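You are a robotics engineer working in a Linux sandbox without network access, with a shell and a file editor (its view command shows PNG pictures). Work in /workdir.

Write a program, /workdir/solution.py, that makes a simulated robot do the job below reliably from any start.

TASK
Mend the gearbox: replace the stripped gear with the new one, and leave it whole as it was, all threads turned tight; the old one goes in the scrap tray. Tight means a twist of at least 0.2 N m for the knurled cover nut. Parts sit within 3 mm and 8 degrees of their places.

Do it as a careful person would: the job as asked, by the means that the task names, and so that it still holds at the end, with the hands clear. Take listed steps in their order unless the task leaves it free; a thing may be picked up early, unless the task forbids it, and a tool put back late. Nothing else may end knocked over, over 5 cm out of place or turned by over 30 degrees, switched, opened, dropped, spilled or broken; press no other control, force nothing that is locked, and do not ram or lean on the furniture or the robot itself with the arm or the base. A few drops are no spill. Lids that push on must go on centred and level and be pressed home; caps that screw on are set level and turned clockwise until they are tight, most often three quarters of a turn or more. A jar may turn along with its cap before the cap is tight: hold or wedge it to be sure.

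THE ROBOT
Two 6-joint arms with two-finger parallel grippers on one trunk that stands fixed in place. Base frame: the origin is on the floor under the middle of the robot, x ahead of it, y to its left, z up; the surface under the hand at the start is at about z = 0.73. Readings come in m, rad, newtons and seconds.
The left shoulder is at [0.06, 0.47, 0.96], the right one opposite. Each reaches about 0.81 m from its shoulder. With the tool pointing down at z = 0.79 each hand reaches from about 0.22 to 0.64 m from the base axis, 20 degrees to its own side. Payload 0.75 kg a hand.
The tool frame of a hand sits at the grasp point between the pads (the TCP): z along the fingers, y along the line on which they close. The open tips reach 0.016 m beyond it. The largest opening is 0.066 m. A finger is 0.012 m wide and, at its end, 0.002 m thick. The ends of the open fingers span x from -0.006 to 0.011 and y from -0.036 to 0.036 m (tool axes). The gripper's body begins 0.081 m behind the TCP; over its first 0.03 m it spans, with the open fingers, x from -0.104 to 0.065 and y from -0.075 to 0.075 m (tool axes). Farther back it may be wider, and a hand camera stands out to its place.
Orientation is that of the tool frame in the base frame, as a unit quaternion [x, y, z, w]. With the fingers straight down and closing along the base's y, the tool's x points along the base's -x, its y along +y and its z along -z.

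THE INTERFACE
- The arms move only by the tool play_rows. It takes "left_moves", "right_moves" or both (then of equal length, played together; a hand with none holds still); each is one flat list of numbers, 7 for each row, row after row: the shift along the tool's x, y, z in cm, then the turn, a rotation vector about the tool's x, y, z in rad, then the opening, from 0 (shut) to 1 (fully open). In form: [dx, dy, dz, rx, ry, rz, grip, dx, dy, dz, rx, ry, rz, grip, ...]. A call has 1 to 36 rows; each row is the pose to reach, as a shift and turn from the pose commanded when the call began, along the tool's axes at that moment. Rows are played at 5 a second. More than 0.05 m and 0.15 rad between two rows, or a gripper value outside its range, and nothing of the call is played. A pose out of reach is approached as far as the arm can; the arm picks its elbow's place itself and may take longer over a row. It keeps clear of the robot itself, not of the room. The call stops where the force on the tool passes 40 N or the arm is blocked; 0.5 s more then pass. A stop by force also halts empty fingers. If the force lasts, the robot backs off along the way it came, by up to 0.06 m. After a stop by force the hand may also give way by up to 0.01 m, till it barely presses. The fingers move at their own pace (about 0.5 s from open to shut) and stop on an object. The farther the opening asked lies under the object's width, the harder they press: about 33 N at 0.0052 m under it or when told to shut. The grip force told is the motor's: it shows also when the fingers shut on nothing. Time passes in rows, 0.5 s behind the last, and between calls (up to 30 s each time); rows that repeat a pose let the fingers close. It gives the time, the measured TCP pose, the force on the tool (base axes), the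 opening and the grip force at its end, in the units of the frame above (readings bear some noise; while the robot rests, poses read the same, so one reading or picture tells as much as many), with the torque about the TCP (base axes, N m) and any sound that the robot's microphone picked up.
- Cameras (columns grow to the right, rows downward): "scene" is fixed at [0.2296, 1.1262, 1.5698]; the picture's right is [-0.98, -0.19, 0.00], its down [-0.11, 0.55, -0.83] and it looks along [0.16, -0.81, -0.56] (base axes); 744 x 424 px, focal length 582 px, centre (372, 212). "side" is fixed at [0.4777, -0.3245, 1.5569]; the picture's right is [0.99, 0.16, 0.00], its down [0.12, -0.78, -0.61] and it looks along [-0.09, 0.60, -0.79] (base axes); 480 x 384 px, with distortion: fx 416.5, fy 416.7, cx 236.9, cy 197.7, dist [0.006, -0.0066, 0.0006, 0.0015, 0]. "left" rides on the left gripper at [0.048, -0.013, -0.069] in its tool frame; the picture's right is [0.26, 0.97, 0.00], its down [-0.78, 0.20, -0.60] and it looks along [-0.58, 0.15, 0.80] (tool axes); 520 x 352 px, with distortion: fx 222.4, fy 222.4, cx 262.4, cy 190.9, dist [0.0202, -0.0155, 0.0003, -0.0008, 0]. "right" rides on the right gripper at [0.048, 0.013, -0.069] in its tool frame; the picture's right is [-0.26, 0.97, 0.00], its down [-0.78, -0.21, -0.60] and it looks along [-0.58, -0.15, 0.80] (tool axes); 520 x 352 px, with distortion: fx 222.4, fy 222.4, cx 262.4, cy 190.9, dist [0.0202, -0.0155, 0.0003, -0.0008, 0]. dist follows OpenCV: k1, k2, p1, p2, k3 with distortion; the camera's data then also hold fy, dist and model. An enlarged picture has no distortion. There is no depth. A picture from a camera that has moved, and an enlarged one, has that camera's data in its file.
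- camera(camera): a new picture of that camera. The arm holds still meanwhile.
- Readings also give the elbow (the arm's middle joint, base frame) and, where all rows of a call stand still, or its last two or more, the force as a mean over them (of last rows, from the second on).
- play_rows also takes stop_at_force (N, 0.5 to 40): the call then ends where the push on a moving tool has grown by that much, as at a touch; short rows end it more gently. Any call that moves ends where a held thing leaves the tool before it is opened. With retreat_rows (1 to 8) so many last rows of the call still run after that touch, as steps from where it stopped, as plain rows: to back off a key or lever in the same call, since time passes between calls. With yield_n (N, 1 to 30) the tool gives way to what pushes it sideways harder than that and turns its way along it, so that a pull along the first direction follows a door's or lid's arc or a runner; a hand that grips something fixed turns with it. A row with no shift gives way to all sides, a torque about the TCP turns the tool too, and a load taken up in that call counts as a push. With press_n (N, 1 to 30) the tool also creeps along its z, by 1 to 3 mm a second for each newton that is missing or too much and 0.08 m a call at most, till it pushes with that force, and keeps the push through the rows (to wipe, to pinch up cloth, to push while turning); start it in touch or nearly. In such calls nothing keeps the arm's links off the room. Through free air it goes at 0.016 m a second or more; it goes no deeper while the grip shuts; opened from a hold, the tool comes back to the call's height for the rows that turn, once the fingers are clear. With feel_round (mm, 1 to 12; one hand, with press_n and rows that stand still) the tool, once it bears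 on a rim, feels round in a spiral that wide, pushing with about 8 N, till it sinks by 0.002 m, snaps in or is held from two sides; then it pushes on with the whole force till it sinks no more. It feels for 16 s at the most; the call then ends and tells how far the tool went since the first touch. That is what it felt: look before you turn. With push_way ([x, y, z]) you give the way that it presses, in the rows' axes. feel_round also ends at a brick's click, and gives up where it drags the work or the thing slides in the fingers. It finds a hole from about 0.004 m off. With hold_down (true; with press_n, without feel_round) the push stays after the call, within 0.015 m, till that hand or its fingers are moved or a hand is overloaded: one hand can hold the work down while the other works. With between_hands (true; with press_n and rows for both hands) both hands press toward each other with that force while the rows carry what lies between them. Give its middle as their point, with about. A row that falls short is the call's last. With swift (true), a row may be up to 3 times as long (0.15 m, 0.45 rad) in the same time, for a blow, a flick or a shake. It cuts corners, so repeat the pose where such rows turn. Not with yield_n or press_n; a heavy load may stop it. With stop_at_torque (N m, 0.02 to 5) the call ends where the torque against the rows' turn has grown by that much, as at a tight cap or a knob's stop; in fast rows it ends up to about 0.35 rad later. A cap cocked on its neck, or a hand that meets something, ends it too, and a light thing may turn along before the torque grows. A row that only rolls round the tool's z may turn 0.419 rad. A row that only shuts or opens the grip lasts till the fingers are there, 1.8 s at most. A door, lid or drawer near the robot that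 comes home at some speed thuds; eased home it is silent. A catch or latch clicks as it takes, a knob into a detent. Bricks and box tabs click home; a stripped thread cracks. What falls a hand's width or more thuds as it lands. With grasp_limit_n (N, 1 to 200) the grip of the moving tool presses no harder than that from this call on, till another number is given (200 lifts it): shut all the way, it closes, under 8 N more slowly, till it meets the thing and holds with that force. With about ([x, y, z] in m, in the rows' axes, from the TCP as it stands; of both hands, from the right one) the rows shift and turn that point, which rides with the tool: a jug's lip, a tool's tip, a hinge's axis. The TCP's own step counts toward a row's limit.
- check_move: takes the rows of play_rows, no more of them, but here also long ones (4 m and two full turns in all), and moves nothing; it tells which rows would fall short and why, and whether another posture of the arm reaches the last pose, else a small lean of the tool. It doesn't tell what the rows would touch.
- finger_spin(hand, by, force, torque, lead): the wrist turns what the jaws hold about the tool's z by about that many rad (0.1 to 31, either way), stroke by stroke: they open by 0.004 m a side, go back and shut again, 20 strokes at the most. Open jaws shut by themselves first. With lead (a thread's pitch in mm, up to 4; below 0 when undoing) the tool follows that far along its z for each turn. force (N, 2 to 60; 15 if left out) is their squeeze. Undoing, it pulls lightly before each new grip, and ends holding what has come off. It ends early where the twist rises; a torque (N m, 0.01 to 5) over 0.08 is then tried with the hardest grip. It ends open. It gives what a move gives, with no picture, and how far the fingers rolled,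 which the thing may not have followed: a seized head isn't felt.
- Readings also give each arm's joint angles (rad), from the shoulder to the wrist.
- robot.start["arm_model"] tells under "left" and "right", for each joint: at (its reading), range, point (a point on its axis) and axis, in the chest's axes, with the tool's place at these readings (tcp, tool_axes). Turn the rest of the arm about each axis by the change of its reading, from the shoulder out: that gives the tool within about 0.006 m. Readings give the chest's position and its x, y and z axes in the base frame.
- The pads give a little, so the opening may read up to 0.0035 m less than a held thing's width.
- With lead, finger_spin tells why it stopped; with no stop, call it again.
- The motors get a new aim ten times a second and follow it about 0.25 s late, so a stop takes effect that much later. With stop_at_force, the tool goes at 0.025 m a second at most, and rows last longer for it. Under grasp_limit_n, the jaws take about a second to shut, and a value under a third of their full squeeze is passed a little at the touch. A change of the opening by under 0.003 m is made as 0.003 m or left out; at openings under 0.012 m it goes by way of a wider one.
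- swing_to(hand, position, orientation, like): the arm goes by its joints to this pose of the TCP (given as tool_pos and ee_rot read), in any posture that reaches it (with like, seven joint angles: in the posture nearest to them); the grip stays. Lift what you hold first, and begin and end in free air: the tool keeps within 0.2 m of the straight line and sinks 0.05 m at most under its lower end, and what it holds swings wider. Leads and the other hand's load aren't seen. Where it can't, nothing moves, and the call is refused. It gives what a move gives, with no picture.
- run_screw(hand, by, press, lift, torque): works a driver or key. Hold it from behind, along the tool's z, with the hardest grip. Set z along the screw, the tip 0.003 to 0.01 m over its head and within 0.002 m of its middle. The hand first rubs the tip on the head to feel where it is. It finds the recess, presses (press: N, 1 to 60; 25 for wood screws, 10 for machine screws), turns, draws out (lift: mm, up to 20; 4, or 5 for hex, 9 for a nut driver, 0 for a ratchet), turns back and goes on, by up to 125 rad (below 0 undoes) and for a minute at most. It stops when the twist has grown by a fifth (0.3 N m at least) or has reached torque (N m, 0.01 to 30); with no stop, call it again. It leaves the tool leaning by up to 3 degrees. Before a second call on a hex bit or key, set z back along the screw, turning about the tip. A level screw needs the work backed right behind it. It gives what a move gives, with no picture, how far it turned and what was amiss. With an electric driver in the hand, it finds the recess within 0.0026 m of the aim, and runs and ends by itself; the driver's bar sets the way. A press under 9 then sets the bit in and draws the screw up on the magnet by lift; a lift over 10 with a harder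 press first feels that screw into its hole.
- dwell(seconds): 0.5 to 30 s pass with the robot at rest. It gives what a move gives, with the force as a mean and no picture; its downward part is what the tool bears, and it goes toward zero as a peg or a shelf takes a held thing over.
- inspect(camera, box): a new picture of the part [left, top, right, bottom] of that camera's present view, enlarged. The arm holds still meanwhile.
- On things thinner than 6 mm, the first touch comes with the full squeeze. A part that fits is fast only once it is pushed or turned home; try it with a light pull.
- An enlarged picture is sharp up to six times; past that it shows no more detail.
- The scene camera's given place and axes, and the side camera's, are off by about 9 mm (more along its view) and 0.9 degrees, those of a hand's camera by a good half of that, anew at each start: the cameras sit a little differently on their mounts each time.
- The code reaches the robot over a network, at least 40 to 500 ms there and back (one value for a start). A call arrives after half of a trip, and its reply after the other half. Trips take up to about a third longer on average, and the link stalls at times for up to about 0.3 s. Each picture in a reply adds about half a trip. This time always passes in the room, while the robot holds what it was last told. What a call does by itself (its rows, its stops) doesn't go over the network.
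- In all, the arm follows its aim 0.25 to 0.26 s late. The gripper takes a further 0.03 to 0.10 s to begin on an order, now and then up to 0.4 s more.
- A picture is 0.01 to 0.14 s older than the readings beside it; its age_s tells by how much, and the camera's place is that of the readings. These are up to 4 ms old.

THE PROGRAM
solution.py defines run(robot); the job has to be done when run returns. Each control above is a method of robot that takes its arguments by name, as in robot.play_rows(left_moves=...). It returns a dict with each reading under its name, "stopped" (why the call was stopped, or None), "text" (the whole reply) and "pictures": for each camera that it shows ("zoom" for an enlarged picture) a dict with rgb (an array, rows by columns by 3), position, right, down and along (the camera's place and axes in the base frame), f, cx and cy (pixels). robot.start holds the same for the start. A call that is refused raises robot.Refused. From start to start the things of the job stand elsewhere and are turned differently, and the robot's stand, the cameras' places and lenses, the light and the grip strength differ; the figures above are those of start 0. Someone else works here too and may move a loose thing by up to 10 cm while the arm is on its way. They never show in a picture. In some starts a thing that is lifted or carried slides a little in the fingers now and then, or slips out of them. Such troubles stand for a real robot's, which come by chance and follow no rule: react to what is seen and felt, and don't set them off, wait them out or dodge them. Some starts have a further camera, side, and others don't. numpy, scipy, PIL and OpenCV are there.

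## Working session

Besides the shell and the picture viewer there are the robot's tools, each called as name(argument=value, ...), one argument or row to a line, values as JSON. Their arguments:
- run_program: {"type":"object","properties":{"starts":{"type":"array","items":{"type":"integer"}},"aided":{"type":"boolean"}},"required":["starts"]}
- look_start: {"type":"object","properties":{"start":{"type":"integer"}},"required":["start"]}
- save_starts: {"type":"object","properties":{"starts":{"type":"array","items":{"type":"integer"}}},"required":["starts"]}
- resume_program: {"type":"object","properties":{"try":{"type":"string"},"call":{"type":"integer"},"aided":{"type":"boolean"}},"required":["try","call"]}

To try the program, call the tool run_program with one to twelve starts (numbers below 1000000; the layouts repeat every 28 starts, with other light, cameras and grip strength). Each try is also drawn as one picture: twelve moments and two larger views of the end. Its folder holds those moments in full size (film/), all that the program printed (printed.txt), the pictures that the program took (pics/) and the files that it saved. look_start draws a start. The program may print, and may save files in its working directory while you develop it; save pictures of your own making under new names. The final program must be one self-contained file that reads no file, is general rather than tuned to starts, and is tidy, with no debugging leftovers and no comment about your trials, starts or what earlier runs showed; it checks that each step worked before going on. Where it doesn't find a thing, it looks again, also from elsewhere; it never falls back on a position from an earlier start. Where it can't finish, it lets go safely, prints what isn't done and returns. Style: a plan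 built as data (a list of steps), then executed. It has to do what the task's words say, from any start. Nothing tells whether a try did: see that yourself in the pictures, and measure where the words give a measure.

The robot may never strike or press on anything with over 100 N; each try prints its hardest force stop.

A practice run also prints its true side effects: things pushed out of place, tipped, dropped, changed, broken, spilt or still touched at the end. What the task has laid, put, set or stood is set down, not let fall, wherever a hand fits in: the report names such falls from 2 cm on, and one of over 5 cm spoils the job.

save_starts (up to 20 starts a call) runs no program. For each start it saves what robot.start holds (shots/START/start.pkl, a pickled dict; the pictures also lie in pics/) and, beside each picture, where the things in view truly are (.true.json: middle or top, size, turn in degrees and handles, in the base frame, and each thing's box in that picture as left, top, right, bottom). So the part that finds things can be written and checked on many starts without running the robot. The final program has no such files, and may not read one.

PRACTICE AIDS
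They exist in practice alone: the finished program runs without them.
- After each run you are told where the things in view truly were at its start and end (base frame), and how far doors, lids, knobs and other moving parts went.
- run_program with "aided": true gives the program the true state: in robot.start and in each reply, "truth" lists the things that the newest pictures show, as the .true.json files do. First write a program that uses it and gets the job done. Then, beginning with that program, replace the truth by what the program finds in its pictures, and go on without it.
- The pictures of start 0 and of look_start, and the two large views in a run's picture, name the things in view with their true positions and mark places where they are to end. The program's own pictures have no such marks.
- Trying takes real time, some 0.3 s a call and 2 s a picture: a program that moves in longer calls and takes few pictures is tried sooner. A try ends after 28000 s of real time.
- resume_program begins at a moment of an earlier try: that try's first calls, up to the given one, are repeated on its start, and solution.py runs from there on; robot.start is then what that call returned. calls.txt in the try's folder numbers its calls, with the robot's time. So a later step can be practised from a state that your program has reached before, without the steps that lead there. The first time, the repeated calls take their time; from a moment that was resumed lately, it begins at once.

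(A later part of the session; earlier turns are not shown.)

```bash
cd /workdir && cp dev/final_041.py solution.py && ls runs | tail -20 && ls runs/042_start210 runs/042_start214 && wc -l src/*.py
```

```text
040_start197
040_start198
040_start199
040_start200
040_start201
040_start202
041_start203
041_start204
041_start205
041_start206
041_start207
041_start208
041_start209
041_start210
041_start211
041_start212
041_start213
041_start214
042_start210
042_start214
runs/042_start210:
calls.txt
film
film.png
fit_001_fingers.jpg
fit_002_fingers.jpg
fit_003_fingers.jpg
fit_004_fingers.jpg
fit_007_wide.jpg
fit_008_housing.jpg
fit_009_scrap.jpg
fit_010_new.jpg
fit_012_housing.jpg
fit_014_housing.jpg
fit_016_housing.jpg
fit_017_board.jpg
fit_019_housing.jpg
fit_020_board.jpg
fit_022_housing.jpg
fit_023_board.jpg
fit_025_housing.jpg
fit_026_board.jpg
fit_028_housing.jpg
fit_029_board.jpg
fit_031_housing.jpg
fit_032_board.jpg
fit_034_new.jpg
fit_037_scrap.jpg
fit_040_housing.jpg
fit_043_housing.jpg
fit_045_housing.jpg
fit_047_housing.jpg
fit_049_housing.jpg
fit_050_nut.jpg
fit_054_nut.jpg
fit_061_nut.jpg
fit_068_nut.jpg
fit_074_nut.jpg
fit_082_nut.jpg
fit_090_nut.jpg
fit_096_housing.jpg
fit_097_nut.jpg
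fit_101_nut.jpg
fit_106_housing.jpg
fit_107_nut.jpg
fit_111_nut.jpg
fit_116_housing.jpg
fit_117_nut.jpg
fit_120_nut.jpg
fit_124_nut.jpg
fit_132_nut.jpg
fit_135_housing.jpg
fit_139_cover.jpg
fit_145_cover.jpg
fit_150_cover.jpg
fit_159_cover.jpg
fit_162_housing.jpg
fit_165_housing.jpg
fit_169_output.jpg
fit_176_output.jpg
fit_180_output.jpg
fit_189_output.jpg
fit_192_housing.jpg
fit_196_stripped.jpg
fit_207_stripped.jpg
fit_211_stripped.jpg
fit_221_stripped.jpg
fit_226_stripped.jpg
fit_230_stripped.jpg
fit_237_stripped.jpg
fit_242_scrap.jpg
fit_244_stripped.jpg
fit_254_stripped.jpg
log.pkl
log.txt
pics
printed.txt
snap_0.pkl
snap_1.pkl
snap_2.pkl
snap_3.pkl
snap_4.pkl
snap_5.pkl
snap_6.pkl
snap_7.pkl
snap_8.pkl
solution.py

runs/042_start214:
calls.txt
film
film.png
fit_001_fingers.jpg
fit_002_fingers.jpg
fit_003_fingers.jpg
fit_004_fingers.jpg
fit_007_wide.jpg
fit_008_housing.jpg
fit_009_scrap.jpg
fit_010_new.jpg
fit_011_new.jpg
fit_012_new.jpg
fit_013_new.jpg
fit_014_new.jpg
fit_015_new.jpg
fit_017_wide.jpg
fit_018_new.jpg
fit_020_housing.jpg
fit_022_housing.jpg
fit_024_housing.jpg
fit_025_board.jpg
fit_027_housing.jpg
fit_028_board.jpg
fit_030_housing.jpg
fit_031_board.jpg
fit_033_housing.jpg
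fit_034_board.jpg
fit_036_housing.jpg
fit_037_board.jpg
fit_039_housing.jpg
fit_040_board.jpg
fit_042_new.jpg
fit_044_scrap.jpg
fit_046_housing.jpg
fit_049_housing.jpg
fit_051_housing.jpg
fit_053_housing.jpg
fit_055_housing.jpg
fit_056_nut.jpg
fit_060_nut.jpg
fit_067_nut.jpg
fit_073_nut.jpg
fit_079_nut.jpg
fit_088_nut.jpg
fit_094_nut.jpg
fit_100_nut.jpg
fit_105_housing.jpg
fit_106_nut.jpg
fit_110_nut.jpg
fit_115_housing.jpg
fit_116_nut.jpg
fit_119_nut.jpg
fit_123_nut.jpg
fit_131_nut.jpg
fit_134_housing.jpg
fit_138_cover.jpg
fit_147_cover.jpg
fit_151_cover.jpg
fit_159_cover.jpg
fit_162_housing.jpg
fit_165_housing.jpg
fit_169_output.jpg
fit_177_output.jpg
fit_181_output.jpg
fit_189_output.jpg
fit_192_housing.jpg
fit_196_stripped.jpg
fit_210_stripped.jpg
fit_217_scrap.jpg
fit_219_stripped.jpg
fit_229_stripped.jpg
log.pkl
log.txt
pics
printed.txt
snap_0.pkl
snap_1.pkl
snap_2.pkl
snap_3.pkl
snap_4.pkl
snap_5.pkl
snap_6.pkl
snap_7.pkl
snap_8.pkl
solution.py
    81 src/a_geometry.py
    92 src/b_shape.py
   128 src/c_parts.py
   135 src/d_view.py
   343 src/e_arm.py
   182 src/f_things.py
   278 src/g_bench.py
   126 src/h_route.py
   415 src/i_job.py
    35 src/x0.py
    89 src/x1.py
    37 src/x10.py
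    62 src/x11.py
    43 src/x12.py
    64 src/x13.py
    63 src/x14.py
     2 src/x15.py
    55 src/x2.py
    14 src/x3.py
    54 src/x4.py
    27 src/x5.py
    45 src/x6.py
    23 src/x7.py
    10 src/x8.py
    17 src/x9.py
    63 src/y_dbg.py
    26 src/z_full.py
  2509 total
```

```bash
cd /workdir && grep -n -i "scrap\|tray" runs/042_start210/log.txt | tail -40; echo ------; grep -n -i "scrap\|tray" runs/042_start214/log.txt | tail -40
```

```text
17:[9]   fit scrap tray q=0.73 [ 358.5 -143.9  742.1] yaw 76.8 tilt 0.1
46:[37]   fit scrap tray q=0.99 [ 354.2 -130.2  746.1] yaw 77.6 tilt 3.2
177:[189] ==== step 8 put the stripped gear in the scrap tray t None
216:[237] STOP tray [ 354.2 -130.2  746. ] yaw -102.4 tilt 0.0
217:[242]   fit scrap tray q=0.99 [ 355.3 -130.8  744. ] yaw 77.3 tilt 0.1
235:[254]    truth scrap tray [0.365, -0.131, 0.753] -101.0 0 [0.742, 0.764]
------
17:[9]   fit scrap tray q=0.83 [360.2  45.8 742.7] yaw -0.1 tilt 0.0
59:[44]   fit scrap tray q=0.99 [355.8  37.9 743.8] yaw -2.4 tilt 0.0
184:[189] ==== step 8 put the stripped gear in the scrap tray t None
201:[210] STOP tray [355.8  37.9 746. ] yaw -152.4 tilt 0.0
202:[217]   fit scrap tray q=0.99 [355.7  38.1 743.7] yaw -2.6 tilt 0.6
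220:[229]    truth scrap tray [0.354, 0.038, 0.753] -3.0 0 [0.742, 0.764]
```

```bash
cd /workdir && cat src/f_things.py src/g_bench.py
```

```text
# ---------------------------------------------------------------- the things, and how they are spotted from afar

TILTS = np.array([0, 10, -10, 20, -20, 28, -28, -36, 36]) * DEG
COCKED, LEANING, UPTURNED = 40 * DEG, 56 * DEG, 136 * DEG


@dataclass
class Cue:
    """An outline with more of a colour inside than outside; with power 2, also the other way round.

    A slope of that colour counts where it is more than grain times the usual one.
    """
    colour: tuple
    power: int = 1
    grain: float = 5

    def edges(self, view, grid):
        """The colour's slope on this level grid, as complex numbers of length 1 at most, and where it is seen."""
        pixels = view.project(grid)
        seen = view.shows(pixels)
        tint = cv2.GaussianBlur(view.tint(self.colour), (0, 0), 0.8)
        tint = cv2.GaussianBlur(view.sample(tint, pixels), (0, 0), 0.8)
        slope = (cv2.Sobel(tint, cv2.CV_32F, 1, 0) + 1j * cv2.Sobel(tint, cv2.CV_32F, 0, 1)) / 8
        grain = self.grain * max(8e-4, np.median(np.abs(slope[seen]))) if seen.any() else 1
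        strength = np.abs(slope) ** 2 / (np.abs(slope) ** 2 + grain ** 2)
        return seen * strength * np.exp(1j * self.power * np.angle(slope)), seen

    def field(self, views, grid):
        """The mean of its edges in these views, as a picture with two channels."""
        edges, seen = zip(*(self.edges(view, grid) for view in views))
        mean = sum(edges) / np.maximum(sum(seen), 1)
        return cv2.GaussianBlur(np.dstack([mean.real, mean.imag]).astype(np.float32), (0, 0), 1.2)

    def stencil(self, points, normals, pad):
        """What its field is like round an outline, whose points (in cells) and normals are complex numbers."""
        stencil, inward = np.zeros((2 * pad + 1, 2 * pad + 1, 2), np.float32), (-normals) ** self.power / len(points)
        cells = np.round(np.c_[points.imag, points.real]).astype(int) + pad
        np.add.at(stencil, tuple(cells.T), np.c_[inward.real, inward.imag])
        return stencil


RED, BLUE, TAN, LIGHT = Cue((1, -0.5, -0.5)), Cue((-1, 0, 1)), Cue((1, 0, -1)), Cue((0.2, 0.2, 0.2))
CONTRAST, TAN_RIM, FAINTLY_DARK = Cue(LIGHT.colour, 2), Cue(TAN.colour, 2, 2), Cue((-1, -1, -1), 1, 2)
GLASSY = Cue((-1, 1, 0.5), 1, 2)


@dataclass(eq=False)
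class Thing:
    """Sizes are in mm. Its outline, at the height level, stands out by its cues.

    A fit of its shape has to score more than enough. With silhouette, the shape is only the outline of the first
    cue's colour. It also fits fairly well when shifted lengthwise by one of the lookalikes.
    """
    name: str
    size: tuple
    level: float = 0
    cues: tuple = ()
    shape: Shape = None
    silhouette: bool = False
    enough: float = 0.45
    lookalikes: tuple = ()
    pose: np.ndarray = None
    askew: bool = False

    @property
    def round(self):
        return self.size[0] == self.size[1]

    @property
    def turns(self):
        """The turns about its axis that a fit starts from."""
        if self.round:
            return wrap(np.arange(0, self.shape.period - 1e-6, 3 * DEG), self.shape.period)
        if self.silhouette:
            return wrap(np.arange(0, 180, 6) * DEG, np.pi)
        return np.array([0, -4, 4, -8, 8, -12, 12]) * DEG

    def distance(self, points):
        """How far these points lie from it."""
        local, half = apply(inv(self.pose), points), np.array(self.size) * MM / 2
        beyond = np.maximum(np.abs(local - (0, 0, half[2])) - half, 0)
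        if self.round:
            return np.hypot(np.maximum(np.hypot(local[..., 0], local[..., 1]) - half[0], 0), beyond[..., 2])
        return np.linalg.norm(beyond, axis=-1)

    def spot(self, views, centre, reach, height=0, under=()):
        """Its likeliest poses at this height, within reach (m) of centre and under these points, with their scores."""
        cell = np.clip(self.size[0] / 20, 1.5, 4) * MM
        pad = int(np.hypot(*self.size[:2]) / 2 * MM / cell) + 2
        steps = np.arange(-int(reach / cell) - pad, int(reach / cell) + pad + 1) * cell
        xs, ys = np.meshgrid(centre[0] + steps, centre[1] + steps)
        grid = np.dstack([xs, ys, 0 * xs + BOARD_Z + (height + self.level) * MM])
        fields = [cue.field(views, grid) for cue in self.cues]
        rim, (a, b) = Shape(), np.array(self.size[:2]) / 2
        rim.rim(circle(a - 1) if self.round else rectangle(a, b), 0, one_sided=True, step=1)
        yaws, scores = [0] if self.round else np.linspace(0, np.pi, int(1.6 * pad), endpoint=False), []
        for yaw in yaws:
            points, normals = (rim.edges[:, k:k + 2] @ (1, 1j) * np.exp(1j * yaw) for k in (0, 6))
            score = np.mean([cv2.matchTemplate(field, cue.stencil(points / cell, normals, pad), cv2.TM_CCORR)
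                             for cue, field in zip(self.cues, fields)], 0)
            for x, y, _ in under:
                local = (xs - x + 1j * (ys - y))[pad:-pad, pad:-pad] * np.exp(-1j * yaw) / MM
                score *= (np.abs(local.real) < a - 20) & (np.abs(local.imag) < b - 20)
            scores.append(score)
        best, which = np.max(scores, 0), np.argmax(scores, 0)
        peaks = sorted(np.argwhere(best >= cv2.dilate(best, np.ones((pad, pad)))), key=lambda at: -best[tuple(at)])
        return [(flat(xs[0, j + pad], ys[i + pad, 0], BOARD_Z + height * MM, yaws[which[i, j]]), best[i, j])
                for i, j in peaks[:20]]


@dataclass(eq=False)
class Part(Thing):
    """A part of the gearbox. It is held at the height hold, where it is neck wide, with the force squeeze.

    On the housing it sits at shaft, with its foot at the height seat; on its way down it may catch at the gates.
    Its place is 'seat', 'shaft' (on it, but not home), 'board', 'tray', 'hand', or None while that is not known.
    A gear that has tumbled and lies askew is held across its wheel; let go at the tilt righting, it falls on its foot.
    """
    slot: str = 'middle'
    hold: float = 24.4
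    neck: float = 14
    squeeze: float = 12
    shaft: float = 0
    seat: float = 37
    gates: tuple = (MIDDLE_TIP, TEETH_TOP)
    righting: float = None
    clear: bool = False
    place: str = 'seat'
    grip: np.ndarray = None

    @property
    def width(self):
        return self.size[0] if self.askew else self.neck

    @property
    def spins(self):
        """The turns about its axis that make no difference to where it is and how it can be held."""
        return np.array([flat(yaw=k * 30 * DEG) for k in range(12 if self.round and not self.askew else 1)])

    @property
    def wheel(self):
        """The level frame in the middle of an askew gear's wheel, with x toward where its axis points."""
        return flat(*apply(self.pose, (self.level - 4) * MM * UP), np.arctan2(self.pose[1, 2], self.pose[0, 2]))

    @property
    def grasps(self):
        """The tool's poses that hold it, in its own frame. Slanted at an askew gear, the camera faces its wheel."""
        if self.askew:
            facing = np.pi * (self.pose[2, 2] > 0)
            ways = [(a, facing + np.pi) for a in TILTS[:3]] + [(a, facing) for a in TILTS]
            tools = [pose(turn([0, a, 0]) @ down(yaw)) @ flat(*-PAD) for a, yaw in ways]
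            return inv(self.pose) @ self.wheel @ np.array(tools)
        return np.array([pose(down(yaw) @ turn([0, a, 0]), (self.hold + 5 * abs(np.sin(a))) * MM * UP) @ flat(*-PAD)
                         for a in TILTS for yaw in ([0] if self.round else [0, np.pi])])

    def slanted(self, angle):
        """A gear's pose on its rim, its axis tipped toward x by this angle; its wheel is over the origin."""
        height = 25.6 * np.sin(angle) + 4 * abs(np.cos(angle))
        return pose(turn([0, angle, 0]), height * MM * UP) @ flat(z=(4 - self.level) * MM, yaw=7.5 * DEG)

    def rests(self, on_housing):
        """The poses in which it can come to rest after a fall, over a point of the board."""
        poses = [flat(z=height * MM, yaw=a) for height in (0, DECK, WALL_TOP) for a in self.turns]
        slants = [(0, LEANING)] + [(0, UPTURNED)] * (self.slot == 'middle')
        slants += [(DECK, COCKED), (55, COCKED)] * on_housing
        for height, angle in slants if self.righting else ():
            poses += [flat(z=height * MM, yaw=a) @ self.slanted(angle) for a in np.arange(0, 360, 6) * DEG]
        return np.array(poses)


def gearbox_parts():
    gear = dict(size=(51, 51, 26), level=8, righting=LEANING)
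    return [Part('nut', (26, 26, 15), 15, (RED,), nut_shape(),
                 slot='nut', hold=10.5, neck=26, squeeze=HARDEST, seat=78, gates=(MIDDLE_TIP,)),
            Part('cover', (148, 38, 8), 8, (GLASSY,), cover_shape(), enough=0.42, lookalikes=(-SHAFT_X, SHAFT_X),
                 slot='cover', hold=6.5, neck=38, seat=64, gates=(MIDDLE_TIP, SIDE_TIP), clear=True),
            Part('output gear', (51, 51, 26), 17.5, (BLUE,), output_gear_shape(),
                 slot='output', shaft=SHAFT_X, gates=(SIDE_TIP, TEETH_TOP), righting=20 * DEG),
            Part('stripped gear', **gear, cues=(TAN,), shape=middle_gear_shape(), enough=0.38),
            Part('new gear', **gear, cues=(LIGHT,), shape=middle_gear_shape(), place='board')]


# ---------------------------------------------------------------- knowing where things are

ON_HOUSING = ('seat', 'shaft')
WORK_MIDDLE, WORK_REACH = (0.40, 0.05), 0.45
ROUGHLY = 0.035
TRUNK_FRONT, NEAREST = 0.17, 0.29


class Bench:
    """The hands and the things on the board: where they are, and how to get about between them."""

    def __init__(self, robot):
        self.hands = [Hand(robot, side) for side in ('left', 'right')]
        self.parts = {part.name: part for part in gearbox_parts()}
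        self.board = Thing('board', (640, 320, 0), -2, (TAN_RIM, FAINTLY_DARK))
        self.behind = Thing('things behind the board', (900, 200, 300))
        self.tray = Thing('scrap tray', (85, 110, 22), 12, (RED,), tray_shape(), silhouette=True, enough=0.6)
        self.housing = Thing('housing', (152, 70, 87), 36, (CONTRAST,), enough=0.47)
        self.pinion = Thing('motor pinion', (27, 27, 26), shape=motor_pinion_shape())
        self.missing, self.unknown, self.absences = set(), [], []

    @property
    def holder(self):
        return next((hand for hand in self.hands if hand.load), None)

    @property
    def mounted(self):
        return [part for part in self.parts.values() if part.place in ON_HOUSING]

    def obstacles(self, but=()):
        things = [self.housing, self.tray, self.behind, *self.unknown]
        things += [part for part in self.parts.values() if part.place == 'board']
        return [thing for thing in things if thing.pose is not None and thing not in but]

    def on_shaft(self, part, height, yaw=0.0):
        return self.housing.pose @ flat(part.shaft * MM, 0, height * MM, yaw)

    def on_seat(self, part):
        return self.on_shaft(part, NUT_HOME if part.slot == 'nut' else part.seat)

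    def height(self, T):
        return (T[2, 3] - BOARD_Z) / MM

    def travel(self, hand, goal):
        """Take the hand to goal, up and over what stands between, once the other one is out of its way."""
        for other in self.hands:
            if other is not hand and aside(other.tool, other.home) > 0.04:
                self.cross(other, other.home)
        self.cross(hand, goal)

    def cross(self, hand, goal):
        start, load = hand.tool, hand.load
        points = apply(load.grip, load.shape.points) if load else np.array([(0, y, 0.017) for y in (-0.04, 0.04)])
        hang = max(-(points @ T[2, :3]).min() + 0.03 * (np.pi - tilt(T)) for T in (start, goal))
        width = max(np.linalg.norm(points[:, :2], axis=1).max(), 0.06) + 0.015
        track = np.linspace(start[:3, 3], goal[:3, 3], 30) * (1, 1, 0) + BOARD_Z * UP
        tops = [thing.size[2] for thing in self.obstacles([self.behind]) if thing.distance(track).min() < width]
        level = BOARD_Z + (max(tops + [10]) + 13) * MM + hang
        if aside(start, goal) > 5 * MM or apart(start, goal)[1] > 0.15:
            if start[2, 3] < level - 4 * MM:
                hand.go(flat(z=level - start[2, 3]) @ start, 0.015, free=False)
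            if goal[2, 3] < level - 4 * MM:
                hand.go(hand.within_reach(flat(z=level - goal[2, 3]) @ goal), 0.03)
        hand.go(goal, 0.03)

    def find(self, hand, thing, reach, guess, turns=None):
        """The pose of a thing within reach (m) of guess, or None."""
        self.housing.shape = housing_shape(tuple(part.slot for part in self.mounted))
        if tilt(guess) > 6 * DEG:
            return hand.sight(thing, [raised(guess, rise) for rise in (0, -4, 4)], min(reach, 0.015), 5 * MM, 0.08)
        return hand.look(thing, levelled(guess), reach, turns)

    def note(self, thing, T):
        """Note where a thing is now. It keeps its ends, and the housing takes its parts along."""
        last = thing.pose
        if last is not None and not thing.round and abs(wrap(heading(T) - heading(last))) > np.pi / 2:
            T = T @ flat(yaw=np.pi)
        thing.pose = T
        for part in self.mounted if thing is self.housing else ():
            part.pose = self.on_seat(part) if last is None else T @ inv(last) @ part.pose

    def see(self, hand, thing, reach):
        """Look for a thing within reach (m) of where it was, and note where it is now."""
        T = self.find(hand, thing, reach, thing.pose)
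        if T is not None:
            self.note(thing, T)
        return T is not None

    def expect(self, hand, thing, reach=ROUGHLY):
        """As see, for a thing that has to be there."""
        if not self.see(hand, thing, reach):
            self.missing.add(thing)
            self.absences.append((thing, thing.pose))
            raise Trouble(f'the {thing.name} is not where it was')

    def overhead(self, hand, x, y, height, yaw):
        """A pose of the hand over this point; close to the trunk, it stays farther out and looks back."""
        back = np.clip(NEAREST - x, 0, 0.1)
        return hand.within_reach(pose(turn([0, 4 * back, 0]) @ down(yaw), (max(x, NEAREST), y, BOARD_Z + height)))

    def go_over(self, T):
        """Bring the nearer hand over this place, and give that hand."""
        hand = min(self.hands, key=lambda hand: aside(T, pose(p=hand.pivots[1])))
        way = T[:3, 3] - hand.pivots[1]
        hand.jaws(OPEN)
        self.travel(hand, self.overhead(hand, *T[:2, 3], 0.16, np.arctan2(way[1], way[0])))
        return hand

    def look_closer(self, thing):
        """Look at a thing from near by, and give the hand that did."""
        hand = self.go_over(thing.pose)
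        self.expect(hand, thing)
        return hand

    def vantages(self, hand):
        """Poses from which the hand sees its side of the board."""
        return [pose(turn([0, -pitch, 0]) @ down(0), (0.27, y * hand.outward, 1.01))
                for y in (0.15, 0.01, 0.33) for pitch in (0.1, 0.45)]

    def stations(self):
        """The hands and poses to search from, beginning over the place where a missing thing was."""
        last = next((thing.pose[:2, 3] for thing in self.missing if thing.pose is not None), None)
        side = 1 if last is None else last[1]
        hands = sorted(self.hands, key=lambda hand: -hand.outward * side)
        if last is not None:
            yield hands[0], self.overhead(hands[0], last[0] - 0.09, last[1], 0.25, 0)
        yield from ((hand, T) for k in (0, 2, 4) for hand in hands for T in self.vantages(hand)[k:k + 2])

    def search(self):
        """Look over the board from one place after another till nothing is missing."""
        for hand, vantage in self.stations():
            hand.jaws(OPEN)
            self.travel(hand, vantage)
            view = hand.view()
            for thing in self.obstacles([self.behind, self.tray, *self.unknown, *self.missing]):
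                view.block(apply(thing.pose, np.vstack([thing.shape.points, thing.shape.points * (1, 1, 0)])))
            DBG('wide', hand, view, None, flat(), 0)
            for thing in sorted(self.missing, key=lambda thing: -thing.size[0]):
                if self.recognise(hand, view, thing):
                    self.missing.remove(thing)
                    if isinstance(thing, Part):
                        thing.place = 'board'
            if not self.missing:
                return
        self.absences.clear()
        self.missing -= {thing for thing in self.missing if thing.round and self.find_tumbled(thing)}
        if self.missing:
            raise Trouble('not found: ' + ', '.join(thing.name for thing in self.missing))

    def off_board(self, T):
        return 0 if self.board.pose is None else self.board.distance(np.r_[T[:2, 3], BOARD_Z])

    def can_stand(self, thing, T):
        """Whether a missing thing can be at T: by the board, within no other, and not sought there twice in vain."""
        free = all(other.distance(np.r_[T[:2, 3], BOARD_Z]) > 0 for other in self.obstacles(self.missing))
        in_vain = sum(other is thing and aside(T, place) < 0.02 for other, place in self.absences)
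        return free and in_vain < 2 and self.off_board(T) < 0.06

    def recognise(self, hand, view, thing):
        """Try the likeliest places of a thing in a wide view, each with a closer look."""
        guesses, turns, last = thing.spot([view], WORK_MIDDLE, WORK_REACH), None, thing.pose
        if last is not None:
            guesses.sort(key=lambda guess: 0.5 * aside(guess[0], last) + 3 * self.off_board(guess[0]) - guess[1])
        if thing is self.housing:
            nut, turns = self.parts['nut'], np.arange(0, np.pi, 5 * DEG)
            if nut.place in ON_HOUSING:
                guesses = nut.spot([view], WORK_MIDDLE, WORK_REACH, NUT_HOME)[:3] + guesses[:2]
        guesses = [flat(*T[:2, 3], BOARD_Z, heading(T)) for T, score in guesses if score > 0.25]
        for guess in [T for T in guesses if self.can_stand(thing, T)][:6]:
            T = self.find(hand, thing, 0.025, guess, turns)
            view.eye = hand.eye
            if T is not None and self.can_stand(thing, T):
                if view.shows(view.project(apply(T, thing.shape.points))[None]).mean() > 0.55:
                    self.note(thing, T)
                    return True
        return False

    def square_up(self):
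        """Correct the nearer hand's heading, so that the housing is in the same place from near and from afar."""
        hand = self.look_closer(self.housing)
        near = self.housing.pose
        self.travel(hand, min(self.vantages(hand)[::2], key=lambda T: abs(aside(T, near) - 0.2)))
        if self.see(hand, self.housing, ROUGHLY):
            seen, true = ((T - hand.tool)[:2, 3] @ (1, 1j) for T in (self.housing.pose, near))
            hand.lean = turn([0, 0, np.angle(true / seen)]) @ hand.lean
        return hand

    def find_board(self):
        """Find the outline of the board, on which the housing, the tray and the new gear stand."""
        hand, views = self.square_up(), []
        for vantage in self.vantages(hand):
            self.travel(hand, vantage)
            self.see(hand, self.housing, ROUGHLY)
            views.append(hand.view())
            DBG('board', hand, views[-1], None, flat(), 0)
        under = [thing.pose[:3, 3] for thing in self.obstacles([self.behind])]
        T, score = self.board.spot(views, self.housing.pose[:2, 3], 0.16, under=under)[0]
        P('  fit boards', f'q={score:.2f}', show(T))
        if score < 0.1:
            raise Trouble('not found: the board')
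        self.board.pose = T @ flat(yaw=np.pi * (T[0, 1] < 0))
        self.behind.pose = self.board.pose @ flat(y=0.33)

    def over_housing(self, part):
        """Bring the better placed hand over the part's shaft, its camera looking across the housing."""
        above = self.on_shaft(part, 125)[:3, 3]
        tools = np.array([pose(down(heading(self.housing.pose) + a), above) for a in (np.pi / 2, -np.pi / 2)])
        hand = max(self.hands, key=lambda hand: hand.slack(tools)[0][0])
        hand.jaws(OPEN)
        self.travel(hand, tools[np.abs(hand.slack(tools)[1]).argmin()])
        return hand

    def tell_ends_apart(self):
        """With the cover off, turn the housing's frame so that the blue output gear is at its front end."""
        hand = self.over_housing(self.parts['nut'])
        self.expect(hand, self.housing)
        ring = np.c_[circle(16), np.full(48, 55)] * MM
        rings = np.array([apply(self.housing.pose @ flat(x * MM), ring) for x in (SHAFT_X, -SHAFT_X)])
        view = hand.view(np.vstack(rings), 5 * MM)
        pixels = view.project(rings)
        tints = np.ma.array(view.sample(view.tint(BLUE.colour), pixels), mask=~view.shows(pixels))
        front, back = np.ma.median(tints, 1).filled(np.nan)
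        P('blueness', front, back)
        if not abs(front - back) > 0.25:
            raise Trouble('the output gear does not stand out by its colour')
        if back > front:
            for thing in (self.housing, self.parts['cover']):
                thing.pose = thing.pose @ flat(yaw=np.pi)
            for part in self.mounted:
                part.pose = self.on_seat(part)

    def find_on_shaft(self, hand, part):
        """With the hand over the housing: whether the part is on its shaft, and if so, how far down."""
        self.expect(hand, self.housing)
        yaw = heading(inv(self.housing.pose) @ part.pose)
        heights = (NUT_HOME, 75, part.seat) if part.slot == 'nut' else (part.seat, part.gates[-1])
        T = hand.sight(part, [self.on_shaft(part, height, yaw) for height in heights], 3 * MM, 2 * MM, 0.03)
        if T is None or aside(T, self.on_shaft(part, 0)) > 3 * MM:
            part.place = None
            return False
        part.pose, part.place = T, 'seat' if self.height(T) < part.seat + 2.5 else 'shaft'
        return True

    def find_dropped(self, part):
        """Whether a part that got lost over its shaft or over the tray lies there."""
        if aside(part.pose, self.on_shaft(part, 0)) < 0.05:
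            return self.find_on_shaft(self.over_housing(part), part)
        if aside(part.pose, self.tray.pose) < 0.07 and all(other.place != 'tray' for other in self.parts.values()):
            T = self.find(self.look_closer(self.tray), part, ROUGHLY, raised(self.tray.pose, TRAY_FLOOR))
            if T is not None and aside(T, self.tray.pose) < 0.045:
                part.pose, part.place = T, 'tray'
                return True
        return False

    def find_tumbled(self, part):
        """Look closely, patch by patch round where a part was last, for it lying in any of its rests."""
        if part.pose is None or self.housing in self.missing:
            return False
        steps = np.array([0, 1, -1, 2, -2]) * 0.07
        patches = [flat(*part.pose[:2, 3] + (x, y), BOARD_Z) for x in steps for y in steps]
        others = [other for other in self.parts.values() if other is not part and other.pose is not None]
        for patch in sorted(patches, key=lambda patch: aside(patch, part.pose)):
            if self.off_board(patch) > 0.025:
                continue
            hand = self.go_over(patch)
            self.see(hand, self.housing, ROUGHLY)
            rests = patch @ part.rests(on_housing=bool(self.housing.distance(patch[:3, 3]) < 0.04))
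            T = hand.sight(part, rests, 0.04, 6 * MM, 0.12, turns=[0], margin=0.2)
            if T is None or any(apart(T, other.pose)[0] < 0.02 for other in others):
                continue
            ray, askew = (inv(T) @ hand.eye)[:3, 3], tilt(T) > 20 * DEG
            perched = self.height(T) > DECK - 5
            if abs(ray[2]) > 0.3 * np.linalg.norm(ray) and (perched or self.housing.distance(T[:3, 3]) > 0):
                part.askew, part.place = askew, 'shaft' if perched else 'board'
                part.pose = T if askew or perched else flat(*T[:2, 3], BOARD_Z, heading(T))
                return True
        return False
```

```bash
cd /workdir && cat src/i_job.py
```

```text
# ---------------------------------------------------------------- the work

STROKE = 5.1
TIGHT_NM = 0.30


class Job(Planner):
    """The steps of the job. Each one checks its own result, and can be begun again after trouble."""

    def get_ready(self, side):
        hand = next(hand for hand in self.hands if hand.side == side)
        hand.jaws(OPEN)
        try:
            hand.calibrate()
        except Trouble:
            hand.go(hand.home @ flat(yaw=hand.q[5] / 2 + 0.5))
            raise

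    def survey(self):
        self.missing |= {thing for thing in (self.housing, self.tray, self.parts['new gear']) if thing.pose is None}
        if self.missing:
            self.search()
        self.find_board()
        for thing in (self.parts['new gear'], self.tray):
            self.look_closer(thing)

    def bring(self, name, place):
        part = self.parts[name]
        for _ in range(6):
            if part.place == place:
                return
            if part.place != 'hand':
                self.pick(part, *self.best_grasp(part, place))
            hand = self.holder
            stop, T = self.best_stop(hand, place)
            if stop == 'seat':
                self.mount(hand, T)
            else:
                self.set_down(hand, stop, T)
        if part.place != place:
            raise Trouble(f'the {name} does not get to its place')

    # ------------------------------------------------ taking and putting

    def pick(self, part, hand, grasp):
        mounted = part.place in ON_HOUSING
        R = (part.pose @ grasp)[:3, :3]

        def grasp_now():
            return part.pose @ flat(yaw=part.round * heading(inv(part.pose) @ pose(R) @ inv(grasp))) @ grasp

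        hand.jaws(OPEN)
        self.travel(hand, raised(grasp_now(), 48))
        self.expect(hand, self.housing if mounted else part)
        self.travel(hand, raised(grasp_now(), 48))
        hand.jaws(part.width + 11)
        hand.go(raised(grasp_now(), 13), 0.02)
        self.expect(hand, part, 4 * MM)
        T = grasp_now()
        hand.settle(raised(T, 7))
        hand.settle(T, free=False)
        if hand.tool[2, 3] > T[2, 3] + 3 * MM:
            raise Trouble(f'something keeps the fingers from the {part.name}')
        self.close_on(hand, part, part.squeeze)
        self.lift(hand, part, max(20, mounted * (part.gates[0] + 6 - self.height(part.pose))))

    def close_on(self, hand, part, force):
        hand.jaws(0, force)
        if not part.width - 4 < hand.gap < part.width + 2:
            raise Trouble(f'the fingers did not get the {part.name}')

    def lift(self, hand, part, rise):
        """Lift what the fingers have closed on, by rise (mm)."""
        start = part.pose
        hand.load, part.place, part.grip = part, 'hand', inv(hand.tool) @ part.pose
        for height in np.linspace(0, rise, int(np.ceil(rise / 15)) + 1)[1:]:
            if hand.carry(raised(start, height), 0.006, free=False) < -12:
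                self.let_go(hand, None)
                raise Trouble(f'the {part.name} does not come off')
        hand.check_load()

    def let_go(self, hand, place):
        """Ease the arm and open the fingers; on its seat, the load stays pressed down till they are open."""
        part = hand.load
        if place != 'seat':
            hand.go(hand.tool, free=False)
        hand.load, part.place = None, place
        hand.jaws(part.width + 11)
        hand.go(raised(hand.tool, 40), 0.012, free=False)
        hand.jaws(OPEN)

    def come_to_tray(self, hand, T):
        """Bring the load over the tray, low and from the side where there is room, so that it cannot fall far."""
        part = hand.load
        over, way = raised(T, 42) @ inv(part.grip), aside(part.pose, T)
        beside = flat(*(part.pose - T)[:2, 3] * min(1, 0.085 / way)) @ over
        points = apply(beside, np.vstack([gripper_hull(part), apply(part.grip, part.shape.points)]))
        room = min(thing.distance(points).min() for thing in (self.housing, self.behind))
        if room > 0.025 and hand.posture(hand.as_read(beside)) is not None:
            self.travel(hand, beside)
        self.travel(hand, hand.within_reach(over @ flat(-0.02, 0.03 * hand.outward)))
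        self.expect(hand, self.tray)

    def set_down(self, hand, place, T):
        part = hand.load
        if place == 'tray':
            self.come_to_tray(hand, T)
            T = flat(*self.goal(part, place)[:3, 3], heading(T))
        self.travel(hand, raised(T, 36 if place == 'tray' else 20) @ inv(part.grip))
        hand.check_load()
        for height in (10, 3, -1, -4) + (-7, -10) * (not part.askew):
            if hand.carry(raised(T, height), 0.005, free=height > 5) > (9 if height > 5 else 4) or hand.push > 3:
                break
        if not -7.5 * MM < part.pose[2, 3] - T[2, 3] < 12 * MM:
            if place == 'board':
                self.unknown.append(Thing('something', (70, 70, 30), pose=T))
            raise Trouble(f'the {part.name} finds no rest at the height of the {place}')
        self.let_go(hand, None if part.askew else place)
        if not part.askew:
            part.pose = flat(*part.pose[:2, 3], T[2, 3], heading(part.pose))
            self.expect(hand, part, 8 * MM)
        elif not self.find_tumbled(part):
            raise Trouble(f'the {part.name} has rolled away')

    def mesh(self, hand, part):
        """The turn on its shaft at which a gear's teeth fall between those of its neighbour."""
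        neighbour, offset = (self.pinion, 0) if part.slot == 'middle' else (self.parts['new gear'], 7.5 * DEG)
        guess = self.housing.pose @ flat((part.shaft - SHAFT_X) * MM, 0, 37 * MM)
        T = hand.sight(neighbour, [guess], 1.5 * MM, 0.7 * MM, 0.01)
        neighbour.pose = T if T is not None else guess if neighbour.pose is None else neighbour.pose
        return 7.5 * DEG - (heading(inv(self.housing.pose) @ neighbour.pose) + offset) / 2

    def mount(self, hand, T):
        """Put the load on its shaft, turned about as in T, and lower it to its seat."""
        part, tip = hand.load, hand.load.gates[0]
        yaw = heading(inv(self.housing.pose) @ T)
        over = self.on_shaft(part, MIDDLE_TIP + 18, yaw) @ inv(part.grip)
        self.travel(hand, hand.within_reach(over @ flat(x=0.025 if part.clear else -0.025)))
        self.expect(hand, self.housing)
        if TEETH_TOP in part.gates:
            yaw += wrap(self.mesh(hand, part) - yaw, 15 * DEG)
        for _ in range(4):
            hand.carry(self.on_shaft(part, max(tip + 12, MIDDLE_TIP + 7), yaw))
            hand.check_load()
            self.expect(hand, self.housing, 2 * MM)
            hand.settle(self.on_shaft(part, tip + 4, yaw) @ inv(part.grip))
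            for nudge in (0, 4, -4, 7.5, 2, -2, 6, -6):
                home = self.lower(hand, self.on_shaft(part, 0, yaw + nudge * DEG))
                if home or abs(self.height(part.pose) - TEETH_TOP) > 4:
                    break
                hand.carry(raised(part.pose, 5), free=False)
            if home:
                self.let_go(hand, 'seat')
                if not self.find_on_shaft(hand, part) or part.place != 'seat':
                    raise Trouble(f'the {part.name} is not on its seat')
                return
            hand.carry(levelled(raised(part.pose, tip + 6 - self.height(part.pose))), 0.006, free=False)
        raise Trouble(f'the {part.name} does not go down its shaft')

    def lower(self, hand, foot):
        """Lower the load along the upright through foot; tells whether it got to its seat."""
        part = hand.load
        for gate in (gate for gate in part.gates if gate < self.height(part.pose) + 2):
            while self.height(part.pose) > gate + 8:
                caught = hand.carry(raised(foot, max(gate + 3, self.height(part.pose) - 10)), 0.005, free=False) > 5
                if caught and not self.get_below(hand, foot, self.height(part.pose) - 1.8, (1.5, 2.5)):
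                    return False
            if not self.get_below(hand, foot, gate - 1.8, (0, 0) if gate == TEETH_TOP else (0, 2.5, 3.5)):
                return False
        return self.get_below(hand, foot, part.seat + 1.5, (0, 0, 1.5))

    def get_below(self, hand, foot, height, circles):
        """Press the load down lightly till it is below this height (mm), circling by each radius (mm) in turn."""
        part = hand.load
        for k, radius in enumerate(circles):
            T = raised(foot, height - 2 - k)
            if radius:
                hand.circle(flat(*0.6 * (T - part.pose)[:2, 3]) @ T @ inv(part.grip), radius * MM)
            else:
                hand.carry(T, 0.005, free=False)
            if self.height(part.pose) < height:
                return True
        return False

    # ------------------------------------------------ the nut

    def go_to_nut(self):
        """Bring a hand over the nut, and find where its roll axis truly runs."""
        nut = self.parts['nut']
        hand = self.over_housing(nut)
        self.expect(hand, self.housing)
        hand.go(pose(down(heading(hand.tool) + np.pi), self.on_shaft(nut, 125)[:3, 3]))
        start, sightings = hand.q[5], []
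        for roll in (2, -2, 0):
            hand.roll_to(roll)
            if self.see(hand, self.housing, 5 * MM):
                sightings.append((hand.read, inv(hand.tool) @ self.housing.pose))
        if len(sightings) == 3:
            hand.true_up(sightings)
        hand.roll_to(start)
        if not self.find_on_shaft(hand, nut):
            raise Trouble('the nut is not on its shaft')
        hand.jaws(nut.width + 11)
        hand.go(self.nut_grasp(hand, 0, 12), 0.01)
        return hand

    def nut_grasp(self, hand, along, above=0):
        """The tool's pose that has the nut this far (mm) along the pads."""
        point = raised(self.parts['nut'].pose, 22 + above)[:3, 3]
        return pose(down(heading(hand.tool) + np.pi), point) @ flat(x=-along * MM)

    def wind_back(self, hand, roll):
        """Open the fingers, turn the last joint to roll, and tell how high (mm) the nut stands."""
        nut = self.parts['nut']
        hand.jaws(nut.width + 11)
        if aside(hand.tool, nut.pose) > 4 * MM:
            hand.go(raised(hand.tool, 12), 0.01, free=False)
            hand.go(self.nut_grasp(hand, 0, 12), 0.01)
        hand.roll_to(roll)
        T = hand.sight(nut, [levelled(nut.pose)], 4 * MM, 1 * MM, 0.005)
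        if T is None:
            raise Trouble('the nut is not where it was')
        nut.pose = levelled(T)
        return self.height(T)

    def grip_nut(self, hand, force, along=1.0):
        """Close the fingers on the nut, which centres it between them; gives the tool's pose then."""
        nut = self.parts['nut']
        hand.settle(self.nut_grasp(hand, along))
        self.close_on(hand, nut, force)
        nut.pose = flat(*-(inv(hand.tool) @ nut.pose)[1, 3] * hand.tool[:3, 1]) @ nut.pose
        return hand.tool

    def turn_nut(self, hand, angle, force, pace=0.142, **options):
        start = self.grip_nut(hand, force)
        return hand.twist(self.parts['nut'].pose, start, angle, pace, **options)

    def is_off(self, hand):
        """Whether the nut in the fingers stands clear of the thread."""
        nut = self.parts['nut']
        self.expect(hand, self.housing, 4 * MM)
        T = hand.sight(nut, [raised(nut.pose, rise) for rise in (-1, 1, 3, 5)], 4 * MM, 1.5 * MM, 0.05)
        if T is None or self.height(T) < nut.seat + 1.5:
            return False
        nut.pose = T
        return True

    def take_nut(self, hand):
        nut = self.parts['nut']
        self.close_on(hand, nut, nut.squeeze)
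        self.lift(hand, nut, 12)

    def unscrew(self):
        """Undo the nut, and lift it off without letting go of it once it is loose."""
        nut = self.parts['nut']
        if nut.place not in ON_HOUSING:
            return
        hand = self.go_to_nut()
        for stroke in range(16):
            height = self.wind_back(hand, -STROKE / 2)
            self.turn_nut(hand, -STROKE, 8 if stroke else HARDEST)
            if height > nut.seat - 1.8:
                start = hand.tool
                hand.go(raised(start, 5), 0.004, free=False)
                if self.is_off(hand):
                    return self.take_nut(hand)
                hand.go(start, 0.004, free=False)
        raise Trouble('the nut does not come off')

    def tighten(self):
        nut = self.parts['nut']
        self.bring('nut', 'seat')
        hand, heights = self.go_to_nut(), [np.inf] * 4
        for _ in range(20):
            height = self.wind_back(hand, STROKE / 2)
            heights.append(height)
            if height > max(heights[-5] - 0.8, NUT_HOME + 2):
                self.unscrew()
                raise Trouble('the nut does not run down its thread')
            if height > NUT_HOME + 2:
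                loose = height > nut.seat - 0.8
                self.turn_nut(hand, STROKE, 8, bear=4.5 if loose else 2.5)
                if loose and self.is_off(hand):
                    self.take_nut(hand)
                    raise Trouble('the nut did not take the thread')
            elif self.turn_nut(hand, 2.5, HARDEST, 0.07, stop_at_torque=0.15)['stopped'] and self.pull_tight(hand):
                hand.jaws(nut.width + 11)
                hand.go(raised(hand.tool, 10), 0.012)
                if self.find_on_shaft(self.over_housing(nut), nut) and self.height(nut.pose) < NUT_HOME + 1.5:
                    return
                raise Trouble('the nut is tight before it is down')
        raise Trouble('the nut does not get tight')

    def pull_tight(self, hand):
        """Turn the nut on in small steps, pressing the housing down so that it does not turn along.

        Tells whether the twist, less the wrist's friction, got high enough.
        """
        nut, step = self.parts['nut'], 0.045

        def twists(start, count, press):
            bear = 2.5 if press else 0
            for k in range(count):
                reply = hand.twist(nut.pose, nut.pose @ flat(yaw=-k * step) @ inv(nut.pose) @ start, step, step, bear)
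                if press and hand.push < press:
                    bear = min(bear + 1.5, 9)
                yield reply[hand.side + '_ft_torque'][2]

        for along, press in ((3.5, 5), (5, 8)):
            self.wind_back(hand, 0.6)
            friction, felt, held = np.mean(list(twists(hand.tool, 4, 0))), [], 0
            for twist in twists(self.grip_nut(hand, HARDEST, along), 18, press):
                felt.append(twist - friction)
                held = max(held, sum(felt[-3:]) / 3)
                if held > TIGHT_NM or (len(felt) > 5 and held < 0.08):
                    break
            P('felt', np.round(friction, 2), np.round(felt, 2))
            if not 0.08 < held < TIGHT_NM:
                break
        return held > TIGHT_NM - 0.05

    # ------------------------------------------------ after trouble, and at the end

    def free_fingers(self):
        """Make sure of the load, and open fingers that are shut on anything else."""
        for hand in self.hands:
            if hand.load:
                hand.jaws(0, hand.load.squeeze)
                if hand.gap < hand.load.width - 5:
                    hand.load.place, hand.load = None, None
            if not hand.load and hand.opening == 0:
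                hand.jaws(min(OPEN, max(hand.gap + 11, 25)))
                hand.go(raised(hand.tool, 30), 0.012, free=False)

    def recover(self):
        """Find again what got lost or was moved."""
        self.free_fingers()
        if self.missing:
            self.put_aside()
        for part in self.parts.values():
            if part.pose is not None and (part.place is None or part in self.missing):
                self.missing.discard(part)
                part.place, part.askew = None, False
                if not self.find_dropped(part):
                    self.missing.add(part)
        if self.missing:
            self.search()

    def put_aside(self):
        if self.holder:
            self.set_down(self.holder, *self.best_stop(self.holder, 'board'))

    def let_down(self):
        """Lower a load straight down till something bears it, and let go of it."""
        hand = self.holder
        if hand:
            start = hand.load.pose
            for depth in np.arange(5, self.height(start) + 15, 5):
                if hand.carry(raised(start, -depth), 0.005, free=False) > 5:
                    break
            self.let_go(hand, None)

    def withdraw(self):
        for hand in sorted(self.hands, key=lambda hand: hand.tool[2, 3]):
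            self.cross(hand, hand.home)
            hand.jaws(OPEN)


PLAN = [
    ('check the left camera', Job.get_ready, 'left'),
    ('check the right camera', Job.get_ready, 'right'),
    ('find the things', Job.survey),
    ('unscrew the nut', Job.unscrew),
    ('lay the nut aside', Job.bring, 'nut', 'board'),
    ('lay the cover aside', Job.bring, 'cover', 'board'),
    ('find the output gear', Job.tell_ends_apart),
    ('lay the output gear aside', Job.bring, 'output gear', 'board'),
    ('put the stripped gear in the scrap tray', Job.bring, 'stripped gear', 'tray'),
    ('fit the new gear', Job.bring, 'new gear', 'seat'),
    ('fit the output gear', Job.bring, 'output gear', 'seat'),
    ('fit the cover', Job.bring, 'cover', 'seat'),
    ('fit the nut', Job.bring, 'nut', 'seat'),
    ('turn the nut tight', Job.tighten),
    ('take the hands clear', Job.withdraw),
]
RETREAT = [Job.free_fingers, Job.put_aside, Job.let_down, Job.withdraw]


def attempt(job, step, arguments=(), tries=8):
    """Do a step, making good what went wrong before each new try; gives the last trouble if all fail."""
    last = None
    for _ in range(tries):
        try:
            if last:
                job.recover()
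            step(job, *arguments)
            return None
        except (Trouble, ArithmeticError, ValueError) as trouble:
            last = trouble
            print(f'Trouble: {trouble}')
    return last


def execute(job, first=0):
    for k, (what, step, *arguments) in enumerate(PLAN):
        if k < first: continue
        STEP(job, k, what)
        trouble = attempt(job, step, arguments)
        if trouble:
            print(f'Gave up at "{what}": {trouble}. Not done: ' + '; '.join(later[0] for later in PLAN[k:-1]))
            for move in RETREAT:
                attempt(job, move, tries=1)
            return
    print('The gearbox is mended.')
```

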